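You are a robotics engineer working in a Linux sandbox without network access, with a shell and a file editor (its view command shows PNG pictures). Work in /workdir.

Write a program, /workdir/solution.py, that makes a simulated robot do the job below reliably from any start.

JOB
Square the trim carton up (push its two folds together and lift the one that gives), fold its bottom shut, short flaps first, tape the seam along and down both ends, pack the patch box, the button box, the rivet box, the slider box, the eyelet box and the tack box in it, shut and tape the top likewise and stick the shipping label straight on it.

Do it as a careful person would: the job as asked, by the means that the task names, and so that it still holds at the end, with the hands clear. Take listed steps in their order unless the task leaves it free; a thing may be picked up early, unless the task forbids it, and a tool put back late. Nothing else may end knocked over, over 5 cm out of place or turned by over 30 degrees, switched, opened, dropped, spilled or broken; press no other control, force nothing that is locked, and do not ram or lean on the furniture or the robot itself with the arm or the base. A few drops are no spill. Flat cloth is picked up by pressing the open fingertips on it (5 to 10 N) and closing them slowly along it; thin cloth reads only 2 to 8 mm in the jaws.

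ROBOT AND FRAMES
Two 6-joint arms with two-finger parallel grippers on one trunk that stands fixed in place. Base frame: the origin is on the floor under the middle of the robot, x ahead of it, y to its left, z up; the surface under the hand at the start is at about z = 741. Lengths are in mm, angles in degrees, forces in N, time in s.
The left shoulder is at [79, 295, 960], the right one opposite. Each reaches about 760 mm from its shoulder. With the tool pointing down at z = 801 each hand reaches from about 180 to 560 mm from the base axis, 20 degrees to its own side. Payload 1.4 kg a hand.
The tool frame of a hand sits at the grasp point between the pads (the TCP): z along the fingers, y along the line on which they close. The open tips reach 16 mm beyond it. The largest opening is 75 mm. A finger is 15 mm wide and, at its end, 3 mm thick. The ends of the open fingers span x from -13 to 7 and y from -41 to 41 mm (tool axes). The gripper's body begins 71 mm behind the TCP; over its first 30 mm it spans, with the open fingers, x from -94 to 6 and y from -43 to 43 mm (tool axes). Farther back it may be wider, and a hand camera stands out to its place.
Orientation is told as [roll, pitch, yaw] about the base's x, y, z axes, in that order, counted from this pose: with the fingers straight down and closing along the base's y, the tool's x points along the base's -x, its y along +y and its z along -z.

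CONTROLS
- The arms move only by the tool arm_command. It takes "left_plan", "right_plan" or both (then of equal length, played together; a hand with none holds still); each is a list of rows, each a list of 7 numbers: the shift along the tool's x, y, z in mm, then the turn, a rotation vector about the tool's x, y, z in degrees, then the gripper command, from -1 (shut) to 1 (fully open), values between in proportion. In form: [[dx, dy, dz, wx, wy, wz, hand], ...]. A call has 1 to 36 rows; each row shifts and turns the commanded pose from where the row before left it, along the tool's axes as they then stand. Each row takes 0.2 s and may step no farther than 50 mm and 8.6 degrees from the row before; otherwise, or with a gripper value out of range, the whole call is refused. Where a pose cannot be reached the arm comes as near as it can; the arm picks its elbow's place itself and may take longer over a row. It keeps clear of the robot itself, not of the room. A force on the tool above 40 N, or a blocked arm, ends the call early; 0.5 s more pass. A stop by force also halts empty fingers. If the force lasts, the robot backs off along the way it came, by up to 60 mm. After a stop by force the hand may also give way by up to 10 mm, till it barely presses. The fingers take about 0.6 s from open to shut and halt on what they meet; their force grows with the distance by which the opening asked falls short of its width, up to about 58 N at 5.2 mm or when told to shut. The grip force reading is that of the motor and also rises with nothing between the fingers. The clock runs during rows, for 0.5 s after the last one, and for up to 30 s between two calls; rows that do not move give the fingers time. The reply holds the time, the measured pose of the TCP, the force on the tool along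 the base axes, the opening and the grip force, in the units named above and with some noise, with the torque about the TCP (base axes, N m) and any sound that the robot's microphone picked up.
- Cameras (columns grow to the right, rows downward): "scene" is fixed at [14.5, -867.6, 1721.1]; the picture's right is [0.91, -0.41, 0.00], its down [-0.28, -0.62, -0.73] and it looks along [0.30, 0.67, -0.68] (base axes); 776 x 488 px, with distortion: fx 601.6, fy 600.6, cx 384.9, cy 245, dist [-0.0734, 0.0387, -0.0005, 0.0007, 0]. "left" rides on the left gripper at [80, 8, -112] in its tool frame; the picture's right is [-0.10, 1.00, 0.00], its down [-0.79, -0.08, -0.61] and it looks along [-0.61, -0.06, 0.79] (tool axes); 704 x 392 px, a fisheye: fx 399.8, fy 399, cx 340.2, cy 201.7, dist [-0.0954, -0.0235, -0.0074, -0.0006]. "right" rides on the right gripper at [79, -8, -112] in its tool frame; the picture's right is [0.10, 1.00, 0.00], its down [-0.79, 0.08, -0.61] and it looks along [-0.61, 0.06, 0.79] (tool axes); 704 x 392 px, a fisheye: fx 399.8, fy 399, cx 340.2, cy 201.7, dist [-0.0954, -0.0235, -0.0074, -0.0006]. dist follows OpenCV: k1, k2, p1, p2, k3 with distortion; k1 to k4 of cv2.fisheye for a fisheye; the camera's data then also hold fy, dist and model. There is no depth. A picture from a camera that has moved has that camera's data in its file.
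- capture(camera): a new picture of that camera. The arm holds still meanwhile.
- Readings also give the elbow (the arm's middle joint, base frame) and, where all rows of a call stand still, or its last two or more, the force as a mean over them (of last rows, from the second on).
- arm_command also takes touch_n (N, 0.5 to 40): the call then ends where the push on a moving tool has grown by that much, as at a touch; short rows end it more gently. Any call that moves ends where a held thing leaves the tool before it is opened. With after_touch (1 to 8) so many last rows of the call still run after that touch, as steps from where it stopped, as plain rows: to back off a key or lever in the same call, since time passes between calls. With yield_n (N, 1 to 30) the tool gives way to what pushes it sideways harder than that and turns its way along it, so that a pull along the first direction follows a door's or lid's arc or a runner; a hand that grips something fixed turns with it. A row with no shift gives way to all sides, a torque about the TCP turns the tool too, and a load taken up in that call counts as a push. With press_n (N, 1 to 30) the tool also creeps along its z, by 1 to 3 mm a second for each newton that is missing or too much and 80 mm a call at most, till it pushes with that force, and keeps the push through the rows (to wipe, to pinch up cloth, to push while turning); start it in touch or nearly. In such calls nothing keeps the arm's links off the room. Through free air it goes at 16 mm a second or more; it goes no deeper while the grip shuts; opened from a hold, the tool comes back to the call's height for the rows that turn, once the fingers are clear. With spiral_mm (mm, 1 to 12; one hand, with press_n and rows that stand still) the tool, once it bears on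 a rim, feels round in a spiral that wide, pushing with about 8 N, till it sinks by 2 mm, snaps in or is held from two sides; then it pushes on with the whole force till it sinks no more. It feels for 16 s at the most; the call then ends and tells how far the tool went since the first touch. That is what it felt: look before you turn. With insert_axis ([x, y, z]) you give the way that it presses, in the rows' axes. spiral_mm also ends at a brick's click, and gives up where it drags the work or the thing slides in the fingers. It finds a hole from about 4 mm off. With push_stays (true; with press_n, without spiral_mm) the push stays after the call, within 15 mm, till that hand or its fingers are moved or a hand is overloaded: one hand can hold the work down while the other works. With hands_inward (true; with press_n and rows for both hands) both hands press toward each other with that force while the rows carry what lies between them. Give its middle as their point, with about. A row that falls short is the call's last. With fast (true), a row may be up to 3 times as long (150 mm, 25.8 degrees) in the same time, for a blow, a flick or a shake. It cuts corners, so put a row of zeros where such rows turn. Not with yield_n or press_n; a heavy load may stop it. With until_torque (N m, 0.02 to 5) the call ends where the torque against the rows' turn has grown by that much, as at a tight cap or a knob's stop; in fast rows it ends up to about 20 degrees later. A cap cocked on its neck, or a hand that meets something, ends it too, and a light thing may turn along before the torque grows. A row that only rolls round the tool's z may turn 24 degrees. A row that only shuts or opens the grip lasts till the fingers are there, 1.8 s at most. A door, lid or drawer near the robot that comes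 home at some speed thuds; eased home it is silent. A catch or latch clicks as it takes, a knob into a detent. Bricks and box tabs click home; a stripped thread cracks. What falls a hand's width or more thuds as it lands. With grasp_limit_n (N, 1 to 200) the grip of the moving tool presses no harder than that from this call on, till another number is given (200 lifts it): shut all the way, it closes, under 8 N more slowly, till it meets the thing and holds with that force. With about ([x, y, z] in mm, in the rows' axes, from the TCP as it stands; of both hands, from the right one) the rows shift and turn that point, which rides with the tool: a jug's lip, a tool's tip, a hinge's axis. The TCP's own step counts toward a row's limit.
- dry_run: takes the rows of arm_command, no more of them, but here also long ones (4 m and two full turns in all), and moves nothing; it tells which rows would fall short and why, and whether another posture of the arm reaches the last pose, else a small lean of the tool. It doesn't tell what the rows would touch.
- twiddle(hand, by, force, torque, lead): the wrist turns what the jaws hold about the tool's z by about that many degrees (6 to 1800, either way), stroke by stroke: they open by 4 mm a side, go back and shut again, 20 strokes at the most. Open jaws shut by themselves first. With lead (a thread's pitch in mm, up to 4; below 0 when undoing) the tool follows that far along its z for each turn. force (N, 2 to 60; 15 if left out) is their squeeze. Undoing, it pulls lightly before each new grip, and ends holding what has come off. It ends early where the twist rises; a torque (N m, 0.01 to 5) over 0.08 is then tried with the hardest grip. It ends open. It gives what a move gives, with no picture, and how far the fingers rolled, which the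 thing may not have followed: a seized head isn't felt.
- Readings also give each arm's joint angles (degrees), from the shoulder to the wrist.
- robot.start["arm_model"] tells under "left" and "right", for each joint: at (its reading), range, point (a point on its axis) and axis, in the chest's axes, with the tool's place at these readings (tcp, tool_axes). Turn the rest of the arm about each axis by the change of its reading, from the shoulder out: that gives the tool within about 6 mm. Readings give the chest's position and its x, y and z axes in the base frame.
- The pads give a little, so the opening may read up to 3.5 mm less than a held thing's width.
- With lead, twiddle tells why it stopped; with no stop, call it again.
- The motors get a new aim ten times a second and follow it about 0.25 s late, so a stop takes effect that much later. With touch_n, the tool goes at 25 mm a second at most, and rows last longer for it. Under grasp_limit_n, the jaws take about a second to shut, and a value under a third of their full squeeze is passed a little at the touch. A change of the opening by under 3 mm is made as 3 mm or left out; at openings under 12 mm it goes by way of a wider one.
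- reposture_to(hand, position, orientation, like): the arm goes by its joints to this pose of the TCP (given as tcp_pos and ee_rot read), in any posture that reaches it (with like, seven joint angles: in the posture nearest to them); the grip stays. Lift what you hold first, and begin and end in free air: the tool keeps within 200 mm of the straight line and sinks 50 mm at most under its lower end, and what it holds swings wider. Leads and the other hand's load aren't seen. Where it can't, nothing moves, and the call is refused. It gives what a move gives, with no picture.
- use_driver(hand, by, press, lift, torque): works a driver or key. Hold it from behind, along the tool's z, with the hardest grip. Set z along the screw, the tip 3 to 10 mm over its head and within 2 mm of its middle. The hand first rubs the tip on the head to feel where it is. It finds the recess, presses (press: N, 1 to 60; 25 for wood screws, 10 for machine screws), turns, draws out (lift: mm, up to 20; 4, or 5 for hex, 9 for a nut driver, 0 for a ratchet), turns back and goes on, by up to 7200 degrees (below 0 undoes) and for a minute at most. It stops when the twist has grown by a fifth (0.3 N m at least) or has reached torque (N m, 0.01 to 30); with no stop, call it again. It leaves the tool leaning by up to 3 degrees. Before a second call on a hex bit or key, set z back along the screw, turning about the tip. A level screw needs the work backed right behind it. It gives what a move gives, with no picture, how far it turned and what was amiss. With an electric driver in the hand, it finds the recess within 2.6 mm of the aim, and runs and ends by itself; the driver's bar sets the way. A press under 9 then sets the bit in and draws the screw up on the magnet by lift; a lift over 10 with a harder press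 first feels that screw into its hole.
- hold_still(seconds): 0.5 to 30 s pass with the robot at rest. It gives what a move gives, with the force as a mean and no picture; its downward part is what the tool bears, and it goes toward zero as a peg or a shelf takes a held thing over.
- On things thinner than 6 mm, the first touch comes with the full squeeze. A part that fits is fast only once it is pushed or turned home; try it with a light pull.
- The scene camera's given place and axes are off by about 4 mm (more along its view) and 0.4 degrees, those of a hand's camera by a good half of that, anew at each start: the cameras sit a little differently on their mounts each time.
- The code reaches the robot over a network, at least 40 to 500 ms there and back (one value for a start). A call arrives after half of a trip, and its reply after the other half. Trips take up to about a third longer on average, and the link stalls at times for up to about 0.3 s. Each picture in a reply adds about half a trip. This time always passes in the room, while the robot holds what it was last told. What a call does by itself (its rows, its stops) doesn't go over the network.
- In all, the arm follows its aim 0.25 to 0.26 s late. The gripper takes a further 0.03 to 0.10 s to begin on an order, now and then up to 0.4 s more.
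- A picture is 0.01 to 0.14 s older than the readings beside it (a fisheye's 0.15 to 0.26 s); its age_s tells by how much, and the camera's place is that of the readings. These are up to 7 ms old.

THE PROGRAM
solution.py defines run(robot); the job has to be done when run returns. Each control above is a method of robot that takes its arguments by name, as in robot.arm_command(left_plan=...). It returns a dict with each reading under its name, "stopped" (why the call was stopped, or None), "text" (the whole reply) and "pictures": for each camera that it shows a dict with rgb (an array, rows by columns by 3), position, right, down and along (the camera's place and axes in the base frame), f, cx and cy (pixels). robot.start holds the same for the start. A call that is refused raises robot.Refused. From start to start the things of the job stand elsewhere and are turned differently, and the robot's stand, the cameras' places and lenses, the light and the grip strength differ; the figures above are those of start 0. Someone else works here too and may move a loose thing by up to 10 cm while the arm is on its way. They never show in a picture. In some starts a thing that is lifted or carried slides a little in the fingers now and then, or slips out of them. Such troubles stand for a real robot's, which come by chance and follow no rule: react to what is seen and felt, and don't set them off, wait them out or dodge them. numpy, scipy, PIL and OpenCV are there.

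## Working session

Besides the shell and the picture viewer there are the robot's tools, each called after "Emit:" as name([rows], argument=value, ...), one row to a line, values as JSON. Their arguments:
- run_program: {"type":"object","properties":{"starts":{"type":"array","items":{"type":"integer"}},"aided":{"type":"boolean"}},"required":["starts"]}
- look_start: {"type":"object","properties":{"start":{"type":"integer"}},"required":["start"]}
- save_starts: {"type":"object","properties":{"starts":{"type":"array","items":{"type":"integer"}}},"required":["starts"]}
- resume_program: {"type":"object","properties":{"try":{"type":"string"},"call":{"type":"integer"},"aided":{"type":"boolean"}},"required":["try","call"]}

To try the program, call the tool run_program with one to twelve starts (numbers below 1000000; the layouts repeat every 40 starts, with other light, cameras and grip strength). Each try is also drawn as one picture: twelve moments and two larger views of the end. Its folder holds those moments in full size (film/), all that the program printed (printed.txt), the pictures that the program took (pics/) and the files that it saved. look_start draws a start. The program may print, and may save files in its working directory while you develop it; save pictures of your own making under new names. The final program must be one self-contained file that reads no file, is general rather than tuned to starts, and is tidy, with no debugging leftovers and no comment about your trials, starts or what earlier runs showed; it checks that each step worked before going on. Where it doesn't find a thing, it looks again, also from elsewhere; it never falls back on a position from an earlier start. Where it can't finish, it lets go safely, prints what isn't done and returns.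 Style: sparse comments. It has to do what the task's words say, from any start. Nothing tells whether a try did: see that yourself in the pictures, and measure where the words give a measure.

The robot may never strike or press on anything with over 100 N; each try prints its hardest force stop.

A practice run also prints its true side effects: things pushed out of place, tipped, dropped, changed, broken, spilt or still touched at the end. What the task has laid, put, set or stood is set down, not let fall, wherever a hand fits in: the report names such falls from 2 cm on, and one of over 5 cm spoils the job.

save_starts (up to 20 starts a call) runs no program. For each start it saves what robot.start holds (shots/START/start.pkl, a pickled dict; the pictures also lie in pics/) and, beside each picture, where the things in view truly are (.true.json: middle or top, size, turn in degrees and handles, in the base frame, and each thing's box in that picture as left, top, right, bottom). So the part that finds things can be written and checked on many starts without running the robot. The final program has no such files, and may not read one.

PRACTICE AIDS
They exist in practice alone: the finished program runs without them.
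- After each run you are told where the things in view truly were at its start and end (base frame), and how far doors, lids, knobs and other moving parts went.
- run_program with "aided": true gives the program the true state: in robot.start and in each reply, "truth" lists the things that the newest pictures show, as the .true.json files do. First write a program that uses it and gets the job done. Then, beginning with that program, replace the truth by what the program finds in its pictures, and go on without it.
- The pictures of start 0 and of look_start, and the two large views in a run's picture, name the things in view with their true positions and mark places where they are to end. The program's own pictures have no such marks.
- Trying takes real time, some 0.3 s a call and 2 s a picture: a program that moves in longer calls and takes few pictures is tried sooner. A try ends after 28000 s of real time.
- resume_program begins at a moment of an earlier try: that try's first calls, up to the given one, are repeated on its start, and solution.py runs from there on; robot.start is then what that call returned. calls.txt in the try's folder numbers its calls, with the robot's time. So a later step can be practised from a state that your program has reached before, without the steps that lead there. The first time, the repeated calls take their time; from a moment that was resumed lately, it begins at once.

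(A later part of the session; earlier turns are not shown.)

```bash
cd /workdir; diff <(cat base.py bot0.py) runs/014_start7/solution.py | head -150; cat dev.py; cat k5.py; cat runs/014_start7/calls.txt | head -40
```

```text
190c190
<             raise RuntimeError("unreachable")
---
>             return None
232,256d231
<     def solve(self, s, p, R, near=None):
<         k = self.kin[s]
<         near = self.q(s) if near is None else near
<         sg = 1 if s == "right" else -1
<         b = math.degrees(math.atan2(p[1] + 300 * sg, p[0] - 60)) * sg
<         best = None
<         for q0 in (near, [b,30,90,50,90,0], [b,20,130,-40,90,0], [b-30,30,110,20,40,60], [b+30,30,110,20,140,-60], [b-30,30,110,20,40,-60], [b+30,30,110,20,140,60]):
<             q, e = k.ik(p, R, q0)
<             if e < 0.5:
<                 return q
<         return None
< 
<     def move(self, left=None, right=None, speed=1.0, **kw):
<         tg = {s: t for s, t in (("left", left), ("right", right)) if t is not None}
<         ends, n = {}, 1
<         for s, t in tg.items():
<             q0 = self.kin[s].ik(*self.cmd[s], self.q(s))[0]
<             q1 = self.solve(s, t[0], t[1], q0)
<             if q1 is None:
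<                 print("NO IK", s, I(t[0]), I(to_rpy(t[1]))); raise RuntimeError("no ik")
<             ends[s] = q0, q1
<             P = [self.kin[s].chain(q0 + (q1 - q0) * f)[:2] for f in np.linspace(0, 1, 21)]
<             n = max(n, math.ceil(20 * max(max(np.linalg.norm(a[0] - b[0]) / 45, np.linalg.norm(rotvec(a[1].T @ b[1])) / 8) for a, b in zip(P, P[1:])) / speed))
<         return self.play({s: [(*self.kin[s].chain(q0 + (q1 - q0) * k / n)[:2], tg[s][2] if len(tg[s]) > 2 else self.grip[s]) for k in range(1, n + 1)] for s, (q0, q1) in ends.items()}, **kw)
< 
258c233
<         r = self.r.capture(camera=c); self.last = {**self.last, **r}
---
>         r = self.r.capture(camera=c)
279,314c254,289
< def true_pose(b):
<     cur = {x["name"]: x for x in b.last.get("truth", [])} or b.truth
<     L = {"": (0,-86.5), "front": (0,-86.5), "back": (0,86.5), "left": (121.5,0), "right": (-121.5,0)}
<     A, B = [], []
<     for n, t in cur.items():
<         k = n.split()
<         if n == "trim carton": A.append((0,-86.5,0)); B.append(t["centre"])
<         elif n.startswith("trim carton") and k[-1] == "wall": A.append((*L[k[2]],0)); B.append(t["centre"])
<         elif n.startswith("trim carton") and k[-1] == "flap":
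<             A.append((*L[k[2]], (50.5 if k[2] in ("front","back") else 47) * (1 if k[3] == "top" else -1))); B.append(t["pivot"])
<     A, B = np.array(A, float), np.array(B, float)
<     if len(A) < 3: return None
<     r, e = Rot.align_vectors(B - B.mean(0), A - A.mean(0))
<     R = r.as_matrix()
<     return B.mean(0) - R @ A.mean(0), R, e / len(A) ** .5
< 
< def tell2(b):
<     t = true_pose(b)
<     cur = {x["name"]: x for x in b.last.get("truth", [])} or b.truth
<     print("      C", t and (I(t[0]), "e1", I(t[1][:,0]*100), "e3", I(t[1][:,2]*100), round(t[2],1)), " ".join("%s=%.0f" % ("".join(w[0] for w in n.split()[2:]), v["now"]) for n, v in sorted(cur.items()) if "now" in v and abs(v["now"]) > 1.5))
< Bot.tell = tell2
< 
< def gunR(m, phi):
<     f = math.radians(phi)
<     gx = -EZ*math.cos(f) - m*math.sin(f); gy = -m*math.cos(f) + EZ*math.sin(f)
<     return np.column_stack([gx, gy, np.cross(gx, gy)])
< cos = lambda a: math.cos(math.radians(a))
< sin = lambda a: math.sin(math.radians(a))
< EY = V(0,1,0); EX = V(1,0,0)
< 
< def clamp(side, c, yaw, a, gap, b=35, off=V(0,0,0)):
<     sg = 1 if side == "left" else -1
<     Y = rz(yaw)
<     n = Y @ V(0,-sg,0); t = Y @ turn(EY, a) @ EX
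<     R = axes(n * cos(b) + t * sin(b), -t)
<     return c + off - n * (123 + gap) - R @ V(3, 0, 16), R, 0.8
---
> def run(robot):
>     b = Bot(robot)
>     t = b.truth["trim carton"]
>     O = V(*t["centre"][:2], 741); yaw = t["yaw"] + 90
>     u = rz(yaw) @ V(0, -1, 0); w = rz(yaw) @ V(1, 0, 0)
>     P = lambda a, c, h: O + u * a + w * c + EZ * h
>     RR = lambda r, p=0: rz(yaw) @ rpy(r, 0, 0) @ turn(V(0,1,0), p)
>     c = -10
>     b.quiet = True
>     b.go(left=tip(P(-135, c, 40), RR(-50)), right=tip(P(305, c, 40), RR(45)))
>     b.go(left=tip(P(-135, c, -12), RR(-50)), right=tip(P(305, c, -12), RR(45)), step=15)
>     b.go(left=tip(P(-105, c, -12), RR(-50)), right=tip(P(270, c, -3), RR(47)), step=8)
>     b.snap("right")
>     b.quiet = False
>     b.go(right=tip(P(260,c,55), RR(47)), step=8)
>     for k in range(1,8):
>         b.go(left=tip(P(-105+k*6, c, -12), RR(-50-k)), right=tip(P(260-k*10,c,55+2*k), RR(47+k*1.5)), step=5)
>         th = 180-b.truth["trim carton back wall"]["now"]
>         if th > 6 or b.last["stopped"]: break
>     def arc(a, roll, du, dz, pitch=0):
>         R = RR(roll, pitch)
>         return P(120 + 170*math.cos(math.radians(a)) + du, c, 5 + 170*math.sin(math.radians(a)) + dz) - R @ V(0, 6.5, -6), R, -1
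>     b.go(left=tip(P(-108, c, -12), RR(-55)), right=arc(28, 30, -35, 0), step=8)
>     for a, ro, du, dz, pi in ((45,15,-25,-8,0),(60,5,-20,-10,-5),(75,-5,-16,-12,-10),(90,-15,-14,-14,-15),(105,-25,-10,-18,-20)):
>         b.go(right=arc(a,ro,du,dz,pi), step=8)
>     b.snap("scene"); b.tell()
>     b.go(right=arc(108,-30,0,-32,-25), step=8)
>     b.go(left=tip(P(-170, c, 10), RR(-62)), step=10)
>     b.go(left=tip(P(-300, c, 120), RR(-45)), step=30)
>     for a, ro, du, dz, pi in ((120,-30,0,-30,-25),(135,-25,0,-28,-25),(150,-20,5,-22,-25)):
>         b.go(right=arc(a,ro,du,dz,pi), step=8)
>     b.snap("scene"); b.tell()
>     for a, ro, du, dz, pi in ((135,-20,0,-10,-25),(115,-20,0,-5,-25),(95,-15,5,-5,-25),(70,-10,20,10,-25)):
>         b.go(right=arc(a,ro,du,dz,pi), step=12)
>     b.snap("scene"); b.tell()
>     b.hold(10)
import json,pickle,glob
from base import *
def load(f):
    f=f[:-4] if f.endswith('.png') else f
    d=json.load(open(f+'.json')); d['rgb']=cv2.imread(f+'.png')[:,:,::-1].copy(); return Cam(d)
def start(s): return pickle.load(open(f'/workdir/shots/{s}/start.pkl','rb'))
def truth(s):
    T={}
    for c in ['scene','left','right']:
        for t in json.load(open(f'/workdir/shots/{s}/pics/000_{c}.true.json'))['things']: T[t['name']]=t
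    return T
def top(cam,z,x0,x1,y0,y1,res=1.0,grid=0):
    xs=np.arange(x1,x0,-res); ys=np.arange(y1,y0,-res)
    X,Y=np.meshgrid(xs,ys,indexing='ij')
    im=cam.sample(np.stack([X,Y,X*0+z],-1)).copy()
    if grid:
        for x in range(int(np.ceil(x0/grid)*grid),int(x1),grid):
            r=int((x1-x)/res); im[r:r+1,::4]=(0,255,255); cv2.putText(im,str(x),(0,r),0,0.35,(255,255,0),1)
        for y in range(int(np.ceil(y0/grid)*grid),int(y1),grid):
            c=int((y1-y)/res); im[::4,c:c+1]=(0,255,255); cv2.putText(im,str(y),(c,10),0,0.35,(255,255,0),1)
    return im
def save(f,ims,cols=None):
    if not isinstance(ims,list): ims=[ims]
    cols=cols or len(ims)
    ims=[np.dstack([i]*3) if i.ndim==2 else i for i in ims]
    h=max(i.shape[0] for i in ims); w=max(i.shape[1] for i in ims)
    ims=[np.pad(i,((0,h-i.shape[0]+2),(0,w-i.shape[1]+2),(0,0))) for i in ims]
    while len(ims)%cols: ims.append(ims[0]*0)
    cv2.imwrite(f,np.vstack([np.hstack(ims[k:k+cols]) for k in range(0,len(ims),cols)])[:,:,::-1])
_d=start(0)
KIN={s:Kin(_d['arm_model'][s],np.array(_d['chest position'])) for s in SIDES}
def reach(s,p,R):
    k=KIN[s]; best=None
    sg=1 if s=='right' else -1
    b=math.degrees(math.atan2(p[1]+300*sg,p[0]-60))*sg
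    for q0 in ([b,30,90,50,90,0],[b,50,110,-20,90,0],[b,20,130,-40,90,0],[b-30,40,100,20,50,0],[b+30,40,100,20,130,0]):
        q,e=k.ik(p,R,q0)
        if best is None or e<best[1]-0.1: best=(q,e)
        if e<0.2: break
    return best
np.set_printoptions(suppress=True,precision=1,linewidth=200)
def tri(obs):
    A=np.zeros((3,3)); b=np.zeros(3)
    for c,uv in obs:
        d=c.rays(np.array([uv],float))[0]; M=np.eye(3)-np.outer(d,d); A+=M; b+=M@c.p
    X=np.linalg.solve(A,b)
    return X,[float(np.linalg.norm(c.project(X)-uv).round(1)) for c,uv in obs]
from dev import *
cos = lambda a: math.cos(math.radians(a)); sin = lambda a: math.sin(math.radians(a))
def pinch(H,yaw,e,lean,flip,along):
    Y=rz(yaw); f=Y@V(-cos(e),0,sin(e)); h=Y@V(0,1,0)
    z=-f*cos(lean)+h*sin(lean)
    R=axes(z,h*flip)
    return H+f*62+h*along,R
def check(side,c0,yaw0,c1,yaw1,e0,lean,flip,along):
    H0=V(*c0,916)+rz(yaw0)@V(-50,0,0); H1=V(*c1,926)+rz(yaw1)@V(87,0,0); q=None; mg=99; Q=[]
    for f,z,e in [(0,890,e0),(0,916,e0),(0.15,980,45),(0.4,1005,70),(0.7,985,85),(0.85,960,90),(1,926,90)]:
        H=H0+(H1-H0)*f; H[2]=z
        p,R=pinch(H,yaw0+(yaw1-yaw0)*f,e,lean,flip,along)
        q,er=reach(side,p,R) if q is None else KIN[side].ik(p,R,q,15)
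        if er>1: return '  x%d'%len(Q)
        Q.append(q); mg=min(mg,KIN[side].margin(q),q[2]-25)
    return '%4d'%mg
if __name__=='__main__':
  cases=[((415,0),0),((320,70),3),((466,100),0),((383,-120),-7),((509,-90),-33),((318,-60),12),((460,-60),-10)]
  for y1 in (0,30):
   for side,sg in (('right',1),):
    for flip in (1,-1):
      for lean in (15,30,45):
        for e0 in (25,40):
            print(y1,side,'flip',flip,'lean',lean,'e0',e0,*[check(side,c0,y0,(390,-70),y1,e0,lean*sg,flip,-40*sg) for c0,y0 in cases])
1 2.7 s arm_command
2 4.3 s arm_command
3 6.1 s arm_command
4 6.4 s capture
5 9.0 s arm_command
6 10.2 s arm_command
7 11.4 s arm_command
8 12.6 s arm_command
9 13.9 s arm_command
10 15.6 s arm_command
11 17.4 s arm_command
12 19.2 s arm_command
13 21.0 s arm_command
14 23.0 s arm_command
15 25.0 s arm_command
16 25.3 s capture
17 26.6 s arm_command
18 28.9 s arm_command
19 30.9 s arm_command
20 32.7 s arm_command
21 34.7 s arm_command
22 36.7 s arm_command
23 37.0 s capture
24 39.0 s arm_command
25 41.0 s arm_command
26 43.0 s arm_command
27 45.4 s arm_command
28 45.7 s capture
29 56.6 s hold_still
```

View /workdir/start0/pics/000_scene.png

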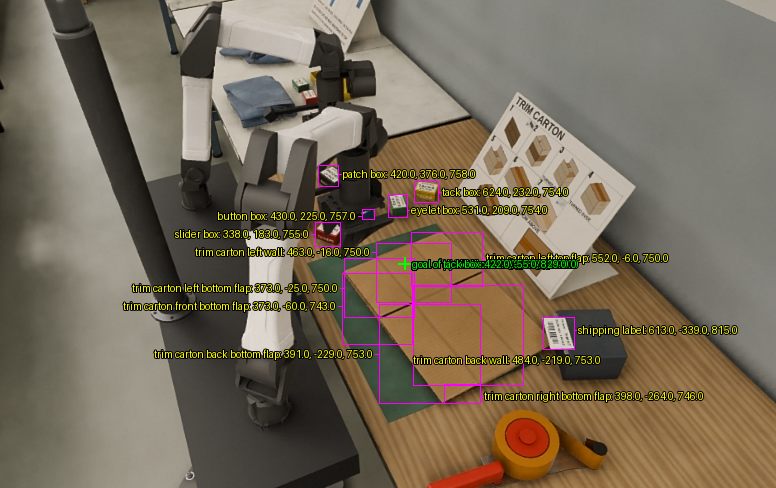

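```bash
cd /workdir; ls runs/014_start7 runs/014_start7/film; cat runs/014_start7/log.txt | tail -12; python3 -c "
from dev import *
T=truth(7)
for k,v in T.items(): print(k,v)
"
```

```text
runs/014_start7:
calls.txt
film
film.png
log.txt
pics
printed.txt
solution.py

runs/014_start7/film:
00_0s.png
01_6s.png
02_11s.png
03_17s.png
04_23s.png
05_25s.png
06_37s.png
07_37s.png
08_43s.png
09_46s.png
10_57s.png
11_57s.png
    [416.0, -6.0, 743.0] -91.0 0 lw=135 rw=135
    [416.0, -6.0, 743.0] -91.0 0 lw=135 rw=135
r 39 398,-42,853 -22,-23,6 e -1,-5,-4 -2,1,0 F 1,2,0 w 0.0  
    [415.0, -2.0, 743.0] -92.0 0 lw=133 rw=133
r 41 396,-91,892 -22,-23,6 e 0,1,-2 -1,0,0 F 4,5,1 w 0.0  
    [415.0, -1.0, 743.0] -92.0 0 bw=69 lw=111 rw=111
r 43 392,-152,907 -16,-24,4 e -1,1,-3 -1,0,0 F 2,2,0 w 0.0  
    [415.0, -1.0, 743.0] -92.0 0 bw=90 lw=90 rw=90
r 45 388,-240,912 -11,-25,2 e 1,0,-1 0,0,0 F 4,2,0 w 0.0  
    [415.0, -1.0, 743.0] -92.0 0 bw=91 lw=89 rw=89
    [415.0, -1.0, 743.0] -92.0 0 bw=91 lw=89 rw=89
    [415.0, -1.0, 743.0] -92.0 0 bw=91 lw=89 rw=89
trim carton {'name': 'trim carton', 'centre': [406.0, -35.0, 743.0], 'size': [240.0, 101.0, 4.0], 'yaw': -93.0, 'tilt': 0, 'foot_top_z': [741.0, 744.0]}
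patch box {'name': 'patch box', 'centre': [633.0, 15.0, 759.0], 'size': [68.0, 50.0, 36.0], 'yaw': -124.0, 'tilt': 1, 'foot_top_z': [740.0, 777.0], 'box': [366, 255, 434, 317]}
trim carton inside {'name': 'trim carton inside', 'top': [361.0, -33.0, 829.0], 'size': [228.0, 158.0], 'yaw': -93.0}
button box {'name': 'button box', 'centre': [359.0, 185.0, 757.0], 'size': [65.0, 45.0, 34.0], 'yaw': 148.0, 'tilt': 0, 'foot_top_z': [740.0, 774.0], 'box': [553, 65, 630, 157]}
rivet box {'name': 'rivet box', 'centre': [633.0, 206.0, 755.0], 'size': [60.0, 42.0, 30.0], 'yaw': -108.0, 'tilt': 0, 'foot_top_z': [740.0, 770.0]}
slider box {'name': 'slider box', 'centre': [594.0, 301.0, 755.0], 'size': [60.0, 42.0, 30.0], 'yaw': -48.0, 'tilt': 0, 'foot_top_z': [740.0, 770.0], 'box': [561, 239, 605, 288]}
eyelet box {'name': 'eyelet box', 'centre': [635.0, -131.0, 754.0], 'size': [55.0, 40.0, 28.0], 'yaw': 81.0, 'tilt': 0, 'foot_top_z': [740.0, 768.0], 'box': [259, 259, 307, 300]}
tack box {'name': 'tack box', 'centre': [361.0, 346.0, 754.0], 'size': [55.0, 40.0, 28.0], 'yaw': 72.0, 'tilt': 0, 'foot_top_z': [740.0, 768.0], 'box': [642, 109, 679, 166]}
shipping label {'name': 'shipping label', 'centre': [516.0, -414.0, 815.0], 'size': [76.0, 44.0, 0.0], 'yaw': -85.0, 'tilt': 0, 'foot_top_z': [815.0, 816.0], 'box': [31, 214, 79, 245]}
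trim carton front bottom flap {'name': 'trim carton front bottom flap', 'centre': [312.0, -30.0, 743.0], 'handles': [[279.0, 10.0, 743.0]], 'moves': 'turns', 'axis': [0.04, 1.0, 0.0], 'pivot': [355.0, -32.0, 743.0], 'now': 0.0, 'shut_open': [90.0, 0.0], 'box': [253, -36, 547, 79]}
trim carton left bottom flap {'name': 'trim carton left bottom flap', 'centre': [318.0, 5.0, 750.0], 'handles': [[282.0, -21.0, 751.0]], 'moves': 'turns', 'axis': [-0.04, -1.0, 0.03], 'pivot': [361.0, 3.0, 750.0], 'now': 0.0, 'shut_open': [90.0, 0.0], 'box': [338, -26, 551, 103]}
trim carton left wall {'name': 'trim carton left wall', 'centre': [408.0, 1.0, 750.0], 'moves': 'turns', 'axis': [-1.0, 0.04, 0.0], 'pivot': [404.0, -84.0, 751.0], 'now': 2.0, 'shut_open': [90.0, 0.0], 'box': [326, 68, 521, 177]}
trim carton back bottom flap {'name': 'trim carton back bottom flap', 'centre': [305.0, -200.0, 753.0], 'handles': [[268.0, -238.0, 753.0]], 'moves': 'turns', 'axis': [-0.04, -1.0, 0.0], 'pivot': [348.0, -202.0, 753.0], 'now': 0.0, 'shut_open': [90.0, 0.0], 'box': [64, -59, 344, 97]}
trim carton back wall {'name': 'trim carton back wall', 'centre': [398.0, -204.0, 753.0], 'moves': 'turns', 'axis': [-1.0, 0.04, 0.0], 'pivot': [393.0, -324.0, 751.0], 'now': 178.0, 'shut_open': [90.0, 0.0], 'box': [80, 34, 337, 172]}
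trim carton right bottom flap {'name': 'trim carton right bottom flap', 'centre': [307.0, -235.0, 746.0], 'handles': [[274.0, -207.0, 745.0]], 'moves': 'turns', 'axis': [0.04, 1.0, -0.03], 'pivot': [350.0, -237.0, 746.0], 'now': -0.0, 'shut_open': [90.0, 0.0]}
trim carton right wall {'name': 'trim carton right wall', 'centre': [397.0, -240.0, 746.0], 'moves': 'turns', 'axis': [-1.0, 0.04, 0.0], 'pivot': [401.0, -154.0, 744.0], 'now': 2.0, 'shut_open': [90.0, 0.0]}
```

```bash
cd /workdir; cat > t1.py <<'EOF'
def pinch(H,yaw,e,lean,flip,along,r=58,ef=None):
    Y=rz(yaw); f=Y@V(-cos(e),0,sin(e)); h=Y@V(0,1,0)
    z=-f*cos(lean)+h*sin(lean)
    R=axes(z,h*flip)
    if ef is not None: f=Y@V(-cos(ef),0,sin(ef))
    return H+f*r+h*along,R
def run(robot):
    b = Bot(robot)
    b.snap("scene"); b.tell()
    c,Rc,_ = true_pose(b)
    yaw = math.degrees(math.atan2(Rc[1,2],Rc[0,2]))
    H0 = c + Rc@V(0,86.5,-50.5)
    print("H0",H0,yaw)
    p,R = b.cmd["right"]
    b.go(right=(p+V(-30,-40,90),R,1))
    p,R = pinch(H0,yaw,40,45,-1,-40,ef=0)
    b.move(right=(p-R[:,2]*80,R,1))
    b.snap("right")
    b.go(right=(p,R,1),step=15)
    b.snap("right"); b.snap("scene"); b.tell()
    b.go(right=(*pinch(H0,yaw,40,45,-1,-40,ef=25),0.0),n=3)
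    b.go(right=(*pinch(H0,yaw,40,45,-1,-40),-1),n=4)
    b.snap("scene"); b.tell()
    H1 = V(390,-70,926)+V(87,0,0)
    for f,z,e in [(0.15,980,45),(0.4,1005,70),(0.7,990,85),(0.85,965,90),(1,935,90)]:
        H=H0+(H1-H0)*f; H[2]=z
        b.go(right=(*pinch(H,yaw*(1-f),e,45,-1,-40),-1),step=12)
        b.snap("scene"); b.tell()
    b.go(right=(*b.cmd["right"],0),n=3)
    p,R = b.cmd["right"]
    b.snap("scene"); b.tell()
    b.go(right=(p-R[:,2]*60,R,0))
    b.snap("scene"); b.tell()
EOF
cat base.py bot0.py t1.py > solution.py
```

```text
(no output)
```

Emit:
resume_program(try="runs/014_start7", call=29, aided=true)

```text
start 7: the program ran to its end; ended at 84 s after 24 calls; force stops 0; side effects: none; picture: runs/022_start7/film.png
truly, at the start (base frame, mm): trim carton middle [406.0, -35.0, 743.0], turned -93.0 degrees; patch box middle [633.0, 15.0, 759.0], turned -124.0 degrees; trim carton inside top [361.0, -33.0, 829.0], turned -93.0 degrees; button box middle [359.0, 185.0, 757.0], turned 148.0 degrees; rivet box middle [633.0, 206.0, 755.0], turned -108.0 degrees; slider box middle [594.0, 301.0, 755.0], turned -48.0 degrees; eyelet box middle [635.0, -131.0, 754.0], turned 81.0 degrees; tack box middle [361.0, 346.0, 754.0], turned 72.0 degrees; shipping label middle [516.0, -414.0, 815.0], turned -85.0 degrees; trim carton front bottom flap middle [312.0, -30.0, 743.0], turned to 0.0 degrees (shut 90.0, open 0.0); trim carton left bottom flap middle [318.0, 5.0, 750.0], turned to 0.0 degrees (shut 90.0, open 0.0); trim carton left wall middle [408.0, 1.0, 750.0], turned to 2.0 degrees (shut 90.0, open 0.0); trim carton back bottom flap middle [305.0, -200.0, 753.0], turned to 0.0 degrees (shut 90.0, open 0.0); trim carton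 back wall middle [398.0, -204.0, 753.0], turned to 178.0 degrees (shut 90.0, open 0.0); trim carton right bottom flap middle [307.0, -235.0, 746.0], turned to -0.0 degrees (shut 90.0, open 0.0); trim carton right wall middle [397.0, -240.0, 746.0], turned to 2.0 degrees (shut 90.0, open 0.0)
truly, at the end (base frame, mm): trim carton middle [324.0, -2.0, 877.0], turned -93.0 degrees; patch box middle [633.0, 15.0, 759.0], turned -124.0 degrees; trim carton inside top [411.0, -6.0, 922.0], turned -93.0 degrees; button box middle [358.0, 188.0, 757.0], turned 149.0 degrees; rivet box middle [633.0, 206.0, 755.0], turned -108.0 degrees; slider box middle [594.0, 301.0, 755.0], turned -48.0 degrees; eyelet box middle [635.0, -131.0, 754.0], turned 81.0 degrees; tack box middle [361.0, 346.0, 754.0], turned 72.0 degrees; shipping label middle [516.0, -414.0, 815.0], turned -85.0 degrees; trim carton right bottom flap middle [398.0, -155.0, 967.0], turned to -0.0 degrees (shut 90.0, open 0.0); trim carton back bottom flap middle [488.0, -65.0, 971.0], turned to -2.5 degrees (shut 90.0, open 0.0); trim carton right wall middle [398.0, -155.0, 877.0], turned to 71.0 degrees (shut 90.0, open 0.0); trim carton back wall middle [486.0, -65.0, 877.0], turned to 109.0 degrees (shut 90.0, open 0.0); trim carton left wall middle [412.0, 88.0, 877.0], turned to 71.0 degrees (shut 90.0, open 0.0); trim carton left bottom flap middle [412.0, 88.0, 967.0], turned to 0.0 degrees (shut 90.0, open 0.0); trim carton left top flap middle [412.0, 89.0, 788.0], turned to -0.5 degrees (shut 90.0, open 0.0)
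truly, parts that move: trim carton front bottom flap turns from 90 (shut) to 0 (open) degrees: 0 at the start, 0 to 0.6 on the way, 0.5 at the end; trim carton left bottom flap turns from 90 (shut) to 0 (open) degrees: 0 at the start, 0 to 0 on the way, 0 at the end; trim carton left wall turns from 90 (shut) to 0 (open) degrees: 2 at the start, 2 to 88.9 on the way, 71 at the end; trim carton back bottom flap turns from 90 (shut) to 0 (open) degrees: 0 at the start, -26.9 to 4.2 on the way, -2.5 at the end; trim carton back wall turns from 90 (shut) to 0 (open) degrees: 178 at the start, 91.1 to 178 on the way, 109 at the end; trim carton right bottom flap turns from 90 (shut) to 0 (open) degrees: -0 at the start, -0 to -0 on the way, -0 at the end; trim carton right wall turns from 90 (shut) to 0 (open) degrees: 2 at the start, 2 to 88.9 on the way, 71 at the end; trim carton right top flap turns from 90 (shut) to 0 (open) degrees: 0 at the start, 0 to 0 on the way, 0 at the end
```

```bash
cd /workdir; cat runs/022_start7/log.txt; cat runs/022_start7/calls.txt | tail -25
```

```text
      C ('415,-3,830', 'e1', '3,100,1', 'e3', '100,-3,0', np.float64(0.8)) bw=91 lw=89 rw=89
H0 [364.32245105  -1.55208624 916.03207832] -1.8954131587809
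r 58 358,-279,1000 -11,-24,2 e -3,0,-2 0,0,0 F 1,1,0 w 74.9  
      C ('415,-3,830', 'e1', '3,100,1', 'e3', '100,-3,0', np.float64(0.8)) bw=91 lw=89 rw=89
r 62 260,-95,952 -59,-27,126 e 0,0,2 0,0,0 F 2,1,2 w 74.9  
      C ('415,-3,830', 'e1', '3,100,1', 'e3', '100,-3,0', np.float64(0.9)) bw=91 lw=89 rw=89
r 64 305,-40,916 -59,-27,126 e -3,-3,-2 0,0,0 F -2,-1,1 w 74.9  
      C ('415,-2,830', 'e1', '3,100,1', 'e3', '100,-3,0', np.float64(0.9)) bw=91 lw=89 rw=89
      C ('415,-2,830', 'e1', '3,100,1', 'e3', '100,-3,0', np.float64(0.9)) bw=91 lw=89 rw=89
r 67 310,-40,941 -59,-27,126 e -5,-4,-7 -1,1,0 F -1,-1,-4 w 37.8  
      C ('419,-3,835', 'e1', '3,100,1', 'e3', '100,-3,-5', np.float64(1.4)) bw=92 lw=88 rw=88
r 68 319,-40,953 -59,-27,126 e 6,1,13 0,-4,0 F -2,1,-1 w 2.7  
      C ('432,-1,838', 'e1', '9,100,4', 'e3', '99,-9,-11', np.float64(3.5)) bbf=-27 bw=94 lw=86 rw=86
      C ('432,-1,838', 'e1', '9,100,4', 'e3', '99,-9,-11', np.float64(3.5)) bbf=-27 bw=94 lw=86 rw=86
r 71 339,-51,1021 -55,-30,124 e 2,-2,-1 0,-1,0 F -1,0,-2 w 2.7  
      C ('411,-7,872', 'e1', '11,99,3', 'e3', '90,-8,-43', np.float64(6.3)) bbf=-17 bw=98 lw=82 rw=82
      C ('411,-7,872', 'e1', '11,99,3', 'e3', '90,-8,-43', np.float64(6.3)) bbf=-17 bw=98 lw=82 rw=82
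r 73 389,-69,1060 -27,-42,108 e 3,0,6 1,-3,-1 F -2,-1,-2 w 2.7  
      C ('396,-15,898', 'e1', '11,99,2', 'e3', '66,-6,-75', np.float64(7.5)) bbf=-17 bw=100 lw=80 rw=80
      C ('396,-15,898', 'e1', '11,99,2', 'e3', '66,-6,-75', np.float64(7.5)) bbf=-17 bw=100 lw=80 rw=80
r 76 438,-89,1048 -7,-45,94 e 9,3,15 2,-5,0 F -4,0,-2 w 2.7  
      C ('414,-25,898', 'e1', '11,99,3', 'e3', '46,-3,-89', np.float64(11.3)) bbf=-16 bw=105 lw=75 rw=75
      C ('401,-25,900', 'e1', '14,99,2', 'e3', '35,-4,-93', np.float64(12.5)) bbf=-12 bw=105 lw=75 rw=75
r 77 460,-100,1023 0,-45,90 e 10,4,22 3,-5,0 F -1,-1,0 w 2.7  
      C ('414,-30,892', 'e1', '14,99,2', 'e3', '24,-1,-97', np.float64(12.9)) bbf=-8 bw=106 lw=74 rw=74
      C ('415,-30,892', 'e1', '14,99,2', 'e3', '24,-1,-97', np.float64(13.0)) bbf=-8 bw=106 lw=74 rw=74
r 80 477,-110,993 0,-45,90 e 6,5,18 3,-3,0 F 0,0,2 w 2.7  
      C ('407,-33,877', 'e1', '15,99,0', 'e3', '0,0,-100', np.float64(16.2)) bbf=4 bw=109 lw=71 rw=71
      C ('407,-33,877', 'e1', '15,99,0', 'e3', '0,0,-100', np.float64(16.2)) bbf=4 bw=109 lw=71 rw=71
r 82 477,-110,993 0,-45,90 e 0,1,11 1,-2,0 F -1,0,1 w 37.8  
      C ('405,-34,877', 'e1', '16,99,0', 'e3', '0,0,-100', np.float64(15.6)) bbf=-2 bw=109 lw=71 rw=71
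      C ('405,-34,877', 'e1', '16,99,0', 'e3', '0,0,-100', np.float64(15.6)) bbf=-2 bw=109 lw=71 rw=71
r 83 477,-152,1035 0,-45,90 e -2,0,4 0,-1,0 F -5,1,-3 w 37.8  
      C ('403,-36,877', 'e1', '13,99,1', 'e3', '-1,1,-100', np.float64(14.2)) bbf=-2 bw=109 lw=71 rw=71
      C ('403,-36,877', 'e1', '13,99,1', 'e3', '-1,1,-100', np.float64(14.2)) bbf=-2 bw=109 lw=71 rw=71
29 56.6 s hold_still
30 56.9 s capture
31 58.5 s arm_command
32 62.1 s arm_command
33 62.4 s capture
34 64.5 s arm_command
35 64.8 s capture
36 65.3 s capture
37 66.8 s arm_command
38 68.4 s arm_command
39 68.7 s capture
40 70.9 s arm_command
41 71.2 s capture
42 73.3 s arm_command
43 73.6 s capture
44 75.6 s arm_command
45 75.8 s capture
46 77.4 s arm_command
47 77.7 s capture
48 79.5 s arm_command
49 79.7 s capture
50 81.5 s arm_command
51 81.8 s capture
52 83.1 s arm_command
53 83.4 s capture
```

View /workdir/runs/022_start7/film.png

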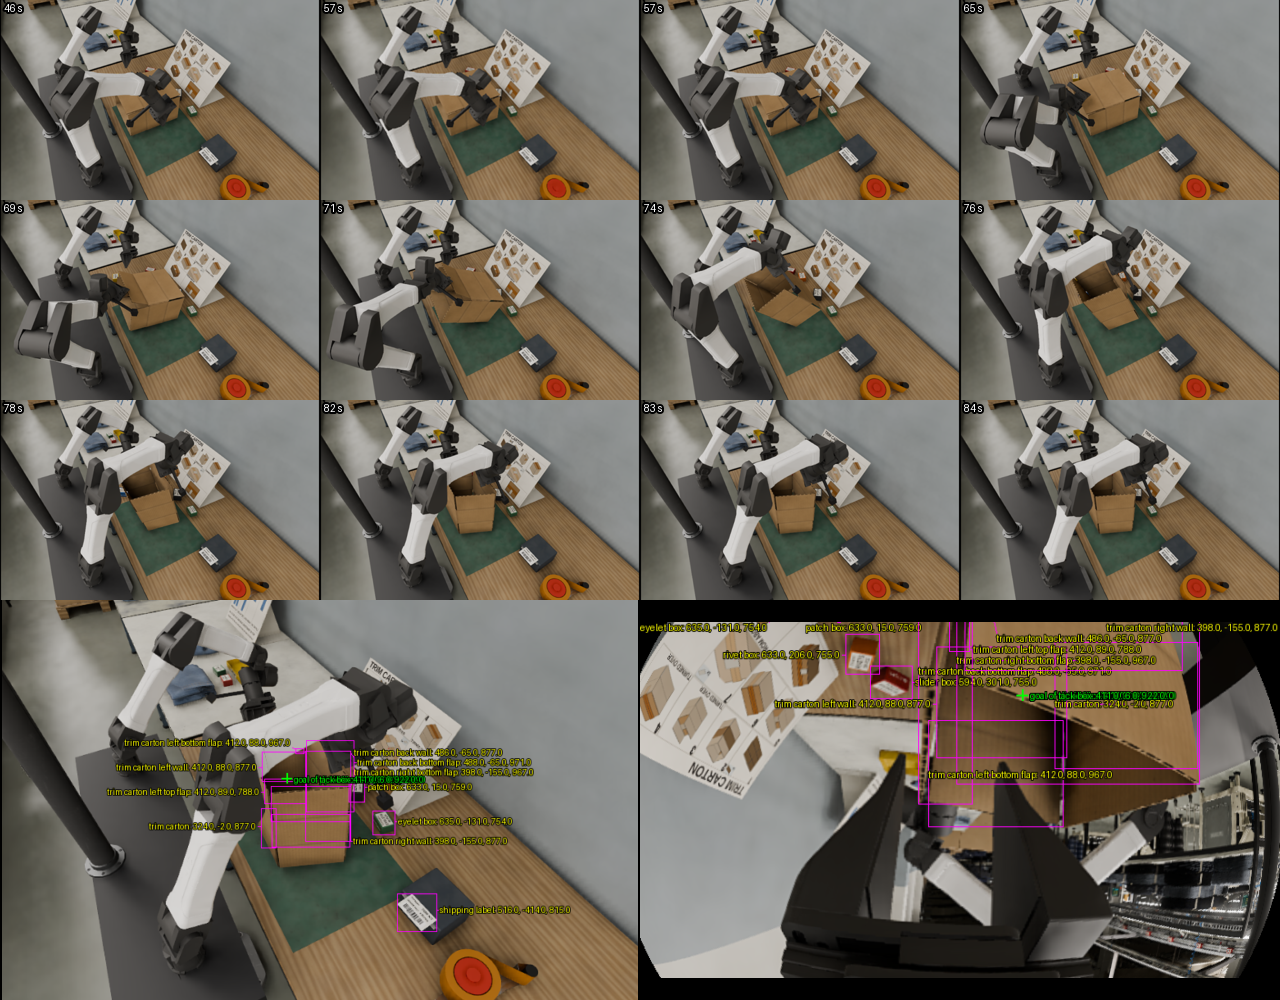

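```bash
cd /workdir; cat k6.py; cat t2.py | head -60; ls runs; cat > k7.py <<'EOF'
from dev import *
cos = lambda a: math.cos(math.radians(a)); sin = lambda a: math.sin(math.radians(a))
def pinch(H,yaw,e,lean,flip,along):
    Y=rz(yaw); f=Y@V(-cos(e),0,sin(e)); h=Y@V(0,1,0)
    z=-f*cos(lean)+h*sin(lean)
    R=axes(z,h*flip)
    return H+f*55+h*along,R
def check(side,c0,yaw0,c1,yaw1,e0,lean,flip,along,eh):
    H0=V(*c0,916)+rz(yaw0)@V(-50,0,0); H1=V(*c1,926)+rz(yaw1)@V(87,0,0); q=None; mg=99; Q=[]
    Hh=V(*c1,1010)+rz(yaw1)@V(-87,0,0)
    T=V(*c0,741)+rz(yaw0)@V(135,0,0)
    path=[(H0-EZ*25,yaw0,e0),(H0,yaw0,e0),(H0+EZ*60+rz(yaw0)@V(20,0,0),yaw0,e0+5),(H0+EZ*95+rz(yaw0)@V(40,0,0),yaw0,eh)]
    Ha=path[-1][0]
    for f in (.33,.66,1): path.append((Ha+(Hh-Ha)*f,yaw0+(yaw1-yaw0)*f,eh))
    for a,e in ((0,eh),(15,(eh*2+90)/3),(30,(eh+180)/3),(43,90)):
        path.append((V(*c1,741)+rz(yaw1)@V(-87+253*sin(a),0,253*cos(a)),yaw1,e))
    for H,y,e in path:
        p,R=pinch(H,y,e,lean,flip,along)
        q,er=reach(side,p,R) if q is None else KIN[side].ik(p,R,q,15)
        if er>1: return '  x%d'%len(Q)
        Q.append(q); mg=min(mg,KIN[side].margin(q),q[2]-25)
    return '%4d'%mg
if __name__=='__main__':
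  cases=[((415,0),0),((320,70),3),((466,100),0),((383,-120),-7),((509,-90),-33),((318,-60),12),((460,-60),-10)]
  for y1 in (55,):
   for side,sg in (('left',-1),('right',1)):
    for flip in (1,-1):
      for lean in (15,30,45,60):
        for e0,eh in ((40,60),(55,70)):
            print(y1,side,'flip',flip,'lean',lean,'e0',e0,*[check(side,c0,y0,(390,-50),y1,e0,lean*sg,flip,-20*sg,eh) for c0,y0 in cases])
EOF
time python3 k7.py
```

```text
from k1 import *
def check2(P):
    best=-999
    p,R=P[0]; b=math.degrees(math.atan2(p[1]+300,p[0]-60))
    for q0 in ([b-30,30,110,20,40,60],[b-30,30,100,70,30,60],[b,20,130,-40,90,0],[b-30,20,120,-30,40,0]):
        q,e=KIN['right'].ik(p,R,q0,25); mg=99
        if e>1: continue
        for i,(p2,R2) in enumerate(P):
            q,e=KIN['right'].ik(p2,R2,q,15)
            if e>1: mg=-10+i; break
            mg=min(mg,KIN['right'].margin(q),q[2]-25)
        return mg
    return -10
for s,psis,As in ((1,(170,180,190),(0,15,30)),(-1,(130,140,150,160,170),(0,15,25))):
  for a in As:
    for c in [(330,-60),(370,-60),(410,-60),(330,-130),(370,-130),(410,-130),(370,0)]:
        print('s',s,'a',a,c,' | '.join('%d: %3d %3d'%(psi,*[check2(path(c,psi,z0,a,s,-5,42,12)) for z0 in (930,849)]) for psi in psis))

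def run(robot):
    b = Bot(robot)
    b.quiet = True
    for rl, rr, h in [(-50,45,0),(-50,45,3),(-50,45,5),(-50,45,7),(-50,20,0),(-50,-5,0)]:
        t = b.truth["trim carton"]
        O = V(*t["centre"][:2], 741); yaw = t["yaw"] + 90
        u = rz(yaw) @ V(0, -1, 0); w = rz(yaw) @ V(1, 0, 0)
        P = lambda a, c, h: O + u * a + w * c + EZ * h
        RR = lambda r: rz(yaw) @ rpy(r, 0, 0)
        b.go(left=tip(P(-135, 0, 40), RR(rl)), right=tip(P(305, 0, 40), RR(rr)))
        b.go(left=tip(P(-135, 0, -12), RR(rl)), right=tip(P(305, 0, -12), RR(rr)), step=15)
        z0 = b.pose("right")[0][2]
        if h:
            tg = tip(P(305, 0, 0), RR(rr)); tg[0][2] = z0 + h + 8
            b.go(right=(tg[0]+V(0,0,6),tg[1])); tg[0][2] = z0 + h
            b.settle(right=tg, tol=0.7, tries=4)
            dz = b.cmd["right"][0][2] - tip(P(305, 0, 0), RR(rr))[0][2]
        else: dz = -3
        b.go(left=tip(P(-105, 0, -12), RR(rl)), right=tip(P(270, 0, dz), RR(rr+2)), step=8)
        b.snap("right")
        print("variant", rl, rr, h, "z0", z0, "dz", round(b.pose("right")[0][2]-z0,1))
        b.go(right=tip(P(260,0,55), RR(rr+2)), step=8)
        b.snap("right")
        for k in range(1,8):
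            b.go(left=tip(P(-105+k*6, 0, -12), RR(rl-k)), right=tip(P(260-k*10,0,55), RR(rr+2+k*1.5)), step=5)
            th = 180-b.truth["trim carton back wall"]["now"]
            print("   ", k, I(b.last["left_force"]), I(b.last["right_force"]), b.truth["trim carton"]["tilt"], round(th,1))
            if th > 6 or b.last["stopped"] or b.last["left_force"][1]>27: break
        b.go(left=tip(P(-110, 0, -12), RR(rl)), right=tip(P(265,0,50), RR(rr+2)), step=15)
        b.go(right=tip(P(275,0,0), RR(rr+2)), step=15)
        b.go(left=tip(P(-140, 0, 5), RR(rl)), right=tip(P(320,0,5), RR(rr)), step=15)
        b.snap("scene"); b.tell()
002_start1
003_start0
004_start0
005_start0
006_start0
007_start0
008_start7
009_start7
010_start7
011_start15
011_start18
011_start7
012_start18
013_start18
014_start7
015_start7
016_start7
017_start7
018_start7
019_start7
020_start7
021_start7
022_start7
55 left flip 1 lean 15 e0 40   x5   x5   x5   x4   x5   x4   x5
55 left flip 1 lean 15 e0 55   x5   x5   x5   x3   x3   x4   x3
55 left flip 1 lean 30 e0 40   x6   x6   x6   x6   x6   x6   x6
55 left flip 1 lean 30 e0 55   x6   x6   x6   x6   x3   x6   x6
55 left flip 1 lean 45 e0 40   16    6   16   16   -2   16   16
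55 left flip 1 lean 45 e0 55   26   17   26   26   x3   26   26
55 left flip 1 lean 60 e0 40   16   x0   18   32   x3   23   34
55 left flip 1 lean 60 e0 55   27    8   32   41   x3   28   39
55 left flip -1 lean 15 e0 40   x0   x0   x4   x0   x4   x0   x4
55 left flip -1 lean 15 e0 55   x0   x0   x4   x0   x3   x0   x4
55 left flip -1 lean 30 e0 40   x4   x0   x4   x0   x4   x0   x4
55 left flip -1 lean 30 e0 55   x0   x0   x4   x0   x3   x0   x4
55 left flip -1 lean 45 e0 40   x4   x0   x4   x3   x3   x0   x4
55 left flip -1 lean 45 e0 55   x4   x0   x4   x0   x3   x0   x4
55 left flip -1 lean 60 e0 40   x4   x0   x4   x3   x3   x0   x4
55 left flip -1 lean 60 e0 55   x3   x4   x4   x0   x3   x0   x4
55 right flip 1 lean 15 e0 40   x0   x0   x0   x0   x0   x9   x0
55 right flip 1 lean 15 e0 55   x0   x0   x0   x0   x0   x8   x0
55 right flip 1 lean 30 e0 40   x6   x0   x0   x6   x0   x6   x3
55 right flip 1 lean 30 e0 55   x0   x0   x0   x6   x0   x6   x0
55 right flip 1 lean 45 e0 40   x6   x0   x3   x6   x0   x6   x6
55 right flip 1 lean 45 e0 55   x5   x0   x0   x5   x0   x5   x5
55 right flip 1 lean 60 e0 40   x5   x0   x3   x5   x0   x5   x5
55 right flip 1 lean 60 e0 55   x3   x0   x0   x5   x0   x5   x0
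55 right flip -1 lean 15 e0 40   x6   x6   x3   x6   x6   x6   x6
55 right flip -1 lean 15 e0 55   x6   x6   x3   x6   x6   x6   x6
55 right flip -1 lean 30 e0 40   x6   x6   x6   x6   x6   x6   x6
55 right flip -1 lean 30 e0 55   x6   x6   x6   x6   x6   x6   x6
55 right flip -1 lean 45 e0 40   x5   x6   x6   x5   x6   x5   x5
55 right flip -1 lean 45 e0 55   x5   x6   x6   x5   x6   x5   x5
55 right flip -1 lean 60 e0 40   x5   x5   x5   x5   x5   x4   x5
55 right flip -1 lean 60 e0 55   x5   x5   x5   x5   x5   x5   x5
real	0m3.552s
user	0m3.406s
sys	0m0.110s
```

```bash
cd /workdir; cat >> bot0.py <<'EOF'

def pinch(H,yaw,e,lean=-50,flip=1,along=40,r=55,ef=None):
    Y=rz(yaw); f=Y@V(-cos(e),0,sin(e)); h=Y@V(0,1,0)
    R=axes(-f*cos(lean)+h*sin(lean),h*flip)
    if ef is not None: f=Y@V(-cos(ef),0,sin(ef))
    return H+f*r+h*along,R

def tell3(b):
    t = true_pose(b)
    cur = {x["name"]: x for x in b.last.get("truth", [])} or b.truth
    print("      C", t and (I(t[0]) + " e1 " + I(t[1][:,0]*100) + " e3 " + I(t[1][:,2]*100) + " %.0f" % t[2]), " ".join("%s=%.0f" % ("".join(w[0] for w in n.split()[2:]), v["now"]) for n, v in sorted(cur.items()) if "now" in v and abs(v["now"]) > 1.5))
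Bot.tell = tell3
def look(b, c="scene"):
    b.snap(c); b.tell()
Bot.look = look
def standing(b):
    c,Rc,_ = true_pose(b)
    m = Rc[:,0]*V(1,1,0); m = unit(m if m[1] > 0 else -m)
    return c*V(1,1,0), m, np.cross(m, EZ), c[2]+50.5
EOF
sed -i 's/        if self.truth and not self.quiet: self.tell()/        if self.truth and self.loud: self.tell()/; s/^    quiet = False/    quiet = False\n    loud = False/' bot0.py
cat > t1.py <<'EOF'
def run(robot):
    b = Bot(robot)
    b.look()
    c,Rc,_ = true_pose(b)
    yaw = math.degrees(math.atan2(Rc[1,2],Rc[0,2]))
    H0 = c + Rc@V(0,86.5,-50.5)
    p,R = b.cmd["left"]
    b.go(left=(p+V(-30,0,120),R,1), right=(V(330,-380,1000),rpy(0,-10,0)))
    p,R = pinch(H0,yaw,45,ef=0)
    b.move(left=(p-R[:,2]*80,R,1))
    b.go(left=(p,R,1),step=15)
    b.look()
    b.go(left=(*pinch(H0,yaw,45,ef=20),0.0),n=3)
    b.go(left=(*pinch(H0,yaw,45,ef=35),-1),n=4)
    b.look()
    c1, y1 = V(390,-50,741), 55
    b.go(left=pinch(H0+EZ*60+rz(yaw)@V(20,0,0),yaw,55),step=12)
    b.look()
    b.go(left=pinch(H0+EZ*100+rz(yaw)@V(60,0,0),yaw,70),step=12)
    b.look()
    b.go(left=pinch(c1+rz(y1)@V(-67,0,275),y1,70),step=10)
    b.look()
    for a,e in ((4,70),(15,76),(30,84),(43,90)):
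        b.go(left=pinch(c1+rz(y1)@V(-87+253*sin(a),0,253*cos(a)-5),y1,e),step=12)
        b.look()
    b.go(left=(*b.cmd["left"],0),n=3)
    p,R = b.cmd["left"]
    b.go(left=(p+EZ*70,R,0))
    b.look()
    c,m,n,Z = standing(b)
    print(c,m,Z)
    for s,side,lean in ((1,"left",20),(-1,"right",12)):
        R = axes(-EZ*cos(lean)-m*sin(lean), m)
        def pt(th, r=62, off=0):
            return c + m*s*(121-r*sin(th)+off*cos(th)) + EZ*(Z-3+r*cos(th)+off*sin(th)) - R@V(-13 if s>0 else 7,0,16), R, -1
        p = pt(0,off=35)
        b.move(**{side:(p[0]+EZ*40,R,-1)})
        b.go(**{side:p})
        for th in (20,45,70,90,115,135):
            b.go(**{side:pt(th)},step=12)
            if th in (45,90,135): b.look(side)
        b.go(**{side:(pt(90)[0]+EZ*100,R)},step=15)
        b.look(side)
        b.move(**{side:(V(300,300*s,1030),rpy(0,-15,0))})
        b.look()
EOF
cat base.py bot0.py t1.py > solution.py
```

```text
(no output)
```

Emit:
resume_program(try="runs/014_start7", call=29, aided=true)

```text
start 7: the program crashed; ended at 57 s after 1 calls; force stops 0; side effects: none; picture: runs/023_start7/film.png
truly, at the start (base frame, mm): trim carton middle [406.0, -35.0, 743.0], turned -93.0 degrees; patch box middle [633.0, 15.0, 759.0], turned -124.0 degrees; trim carton inside top [361.0, -33.0, 829.0], turned -93.0 degrees; button box middle [359.0, 185.0, 757.0], turned 148.0 degrees; rivet box middle [633.0, 206.0, 755.0], turned -108.0 degrees; slider box middle [594.0, 301.0, 755.0], turned -48.0 degrees; eyelet box middle [635.0, -131.0, 754.0], turned 81.0 degrees; tack box middle [361.0, 346.0, 754.0], turned 72.0 degrees; shipping label middle [516.0, -414.0, 815.0], turned -85.0 degrees; trim carton front bottom flap middle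 [312.0, -30.0, 743.0], turned to 0.0 degrees (shut 90.0, open 0.0); trim carton left bottom flap middle [318.0, 5.0, 750.0], turned to 0.0 degrees (shut 90.0, open 0.0); trim carton left wall middle [408.0, 1.0, 750.0], turned to 2.0 degrees (shut 90.0, open 0.0); trim carton back bottom flap middle [305.0, -200.0, 753.0], turned to 0.0 degrees (shut 90.0, open 0.0); trim carton back wall middle [398.0, -204.0, 753.0], turned to 178.0 degrees (shut 90.0, open 0.0); trim carton right bottom flap middle [307.0, -235.0, 746.0], turned to -0.0 degrees (shut 90.0, open 0.0); trim carton right wall middle [397.0, -240.0, 746.0], turned to 2.0 degrees (shut 90.0, open 0.0)
truly, at the end (base frame, mm): trim carton middle [415.0, -1.0, 743.0], turned -92.0 degrees; patch box middle [633.0, 15.0, 759.0], turned -124.0 degrees; button box middle [358.0, 188.0, 757.0], turned 149.0 degrees; slider box middle [594.0, 301.0, 755.0], turned -48.0 degrees; eyelet box middle [635.0, -131.0, 754.0], turned 81.0 degrees; tack box middle [361.0, 346.0, 754.0], turned 72.0 degrees; shipping label middle [516.0, -414.0, 815.0], turned -85.0 degrees; trim carton right wall middle [411.0, -124.0, 830.0], turned to 88.9 degrees (shut 90.0, open 0.0); trim carton right bottom flap middle [321.0, -121.0, 829.0], turned to -0.0 degrees (shut 90.0, open 0.0); trim carton left wall middle [419.0, 119.0, 830.0], turned to 88.9 degrees (shut 90.0, open 0.0); trim carton right top flap middle [501.0, -127.0, 829.0], turned to 0.0 degrees (shut 90.0, open 0.0); trim carton left bottom flap middle [329.0, 122.0, 830.0], turned to 0.0 degrees (shut 90.0, open 0.0); trim carton left top flap middle [509.0, 116.0, 830.0], turned to 0.0 degrees (shut 90.0, open 0.0); trim carton back wall middle [415.0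, -4.0, 916.0], turned to 91.1 degrees (shut 90.0, open 0.0); trim carton back bottom flap middle [321.0, -1.0, 916.0], turned to 0.0 degrees (shut 90.0, open 0.0); trim carton back top flap middle [509.0, -7.0, 916.0], turned to 0.0 degrees (shut 90.0, open 0.0)
truly, parts that move: trim carton front bottom flap turns from 90 (shut) to 0 (open) degrees: 0 at the start, 0 to 0 on the way, 0 at the end; trim carton left bottom flap turns from 90 (shut) to 0 (open) degrees: 0 at the start, 0 to 0 on the way, 0 at the end; trim carton left wall turns from 90 (shut) to 0 (open) degrees: 2 at the start, 2 to 88.9 on the way, 88.9 at the end; trim carton back bottom flap turns from 90 (shut) to 0 (open) degrees: 0 at the start, 0 to 0 on the way, 0 at the end; trim carton back wall turns from 90 (shut) to 0 (open) degrees: 178 at the start, 91.1 to 178 on the way, 91.1 at the end; trim carton right bottom flap turns from 90 (shut) to 0 (open) degrees: -0 at the start, -0 to -0 on the way, -0 at the end; trim carton right wall turns from 90 (shut) to 0 (open) degrees: 2 at the start, 2 to 88.9 on the way, 88.9 at the end; trim carton right top flap turns from 90 (shut) to 0 (open) degrees: 0 at the start, 0 to 0 on the way, 0 at the end
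Traceback (most recent call last):
  File "solution.py", line 342, in run
    b.go(left=(p+V(-30,0,120),R,1), right=(V(330,-380,1000),rpy(0,-10,0)))
    ~~~~^^^^^^^^^^^^^^^^^^^^^^^^^^^^^^^^^^^^^^^^^^^^^^^^^^^^^^^^^^^^^^^^^^
  File "solution.py", line 231, in go
    return self.play({s: self.line(self.cmd[s], t, t[2] if len(t) > 2 else self.grip[s], n) for s, t in tg.items()}, **kw)
           ~~~~~~~~~^^^^^^^^^^^^^^^^^^^^^^^^^^^^^^^^^^^^^^^^^^^^^^^^^^^^^^^^^^^^^^^^^^^^^^^^^^^^^^^^^^^^^^^^^^^^^^^^^^^^^^
  File "solution.py", line 190, in play
    raise RuntimeError("unreachable")
RuntimeError: unreachable
```

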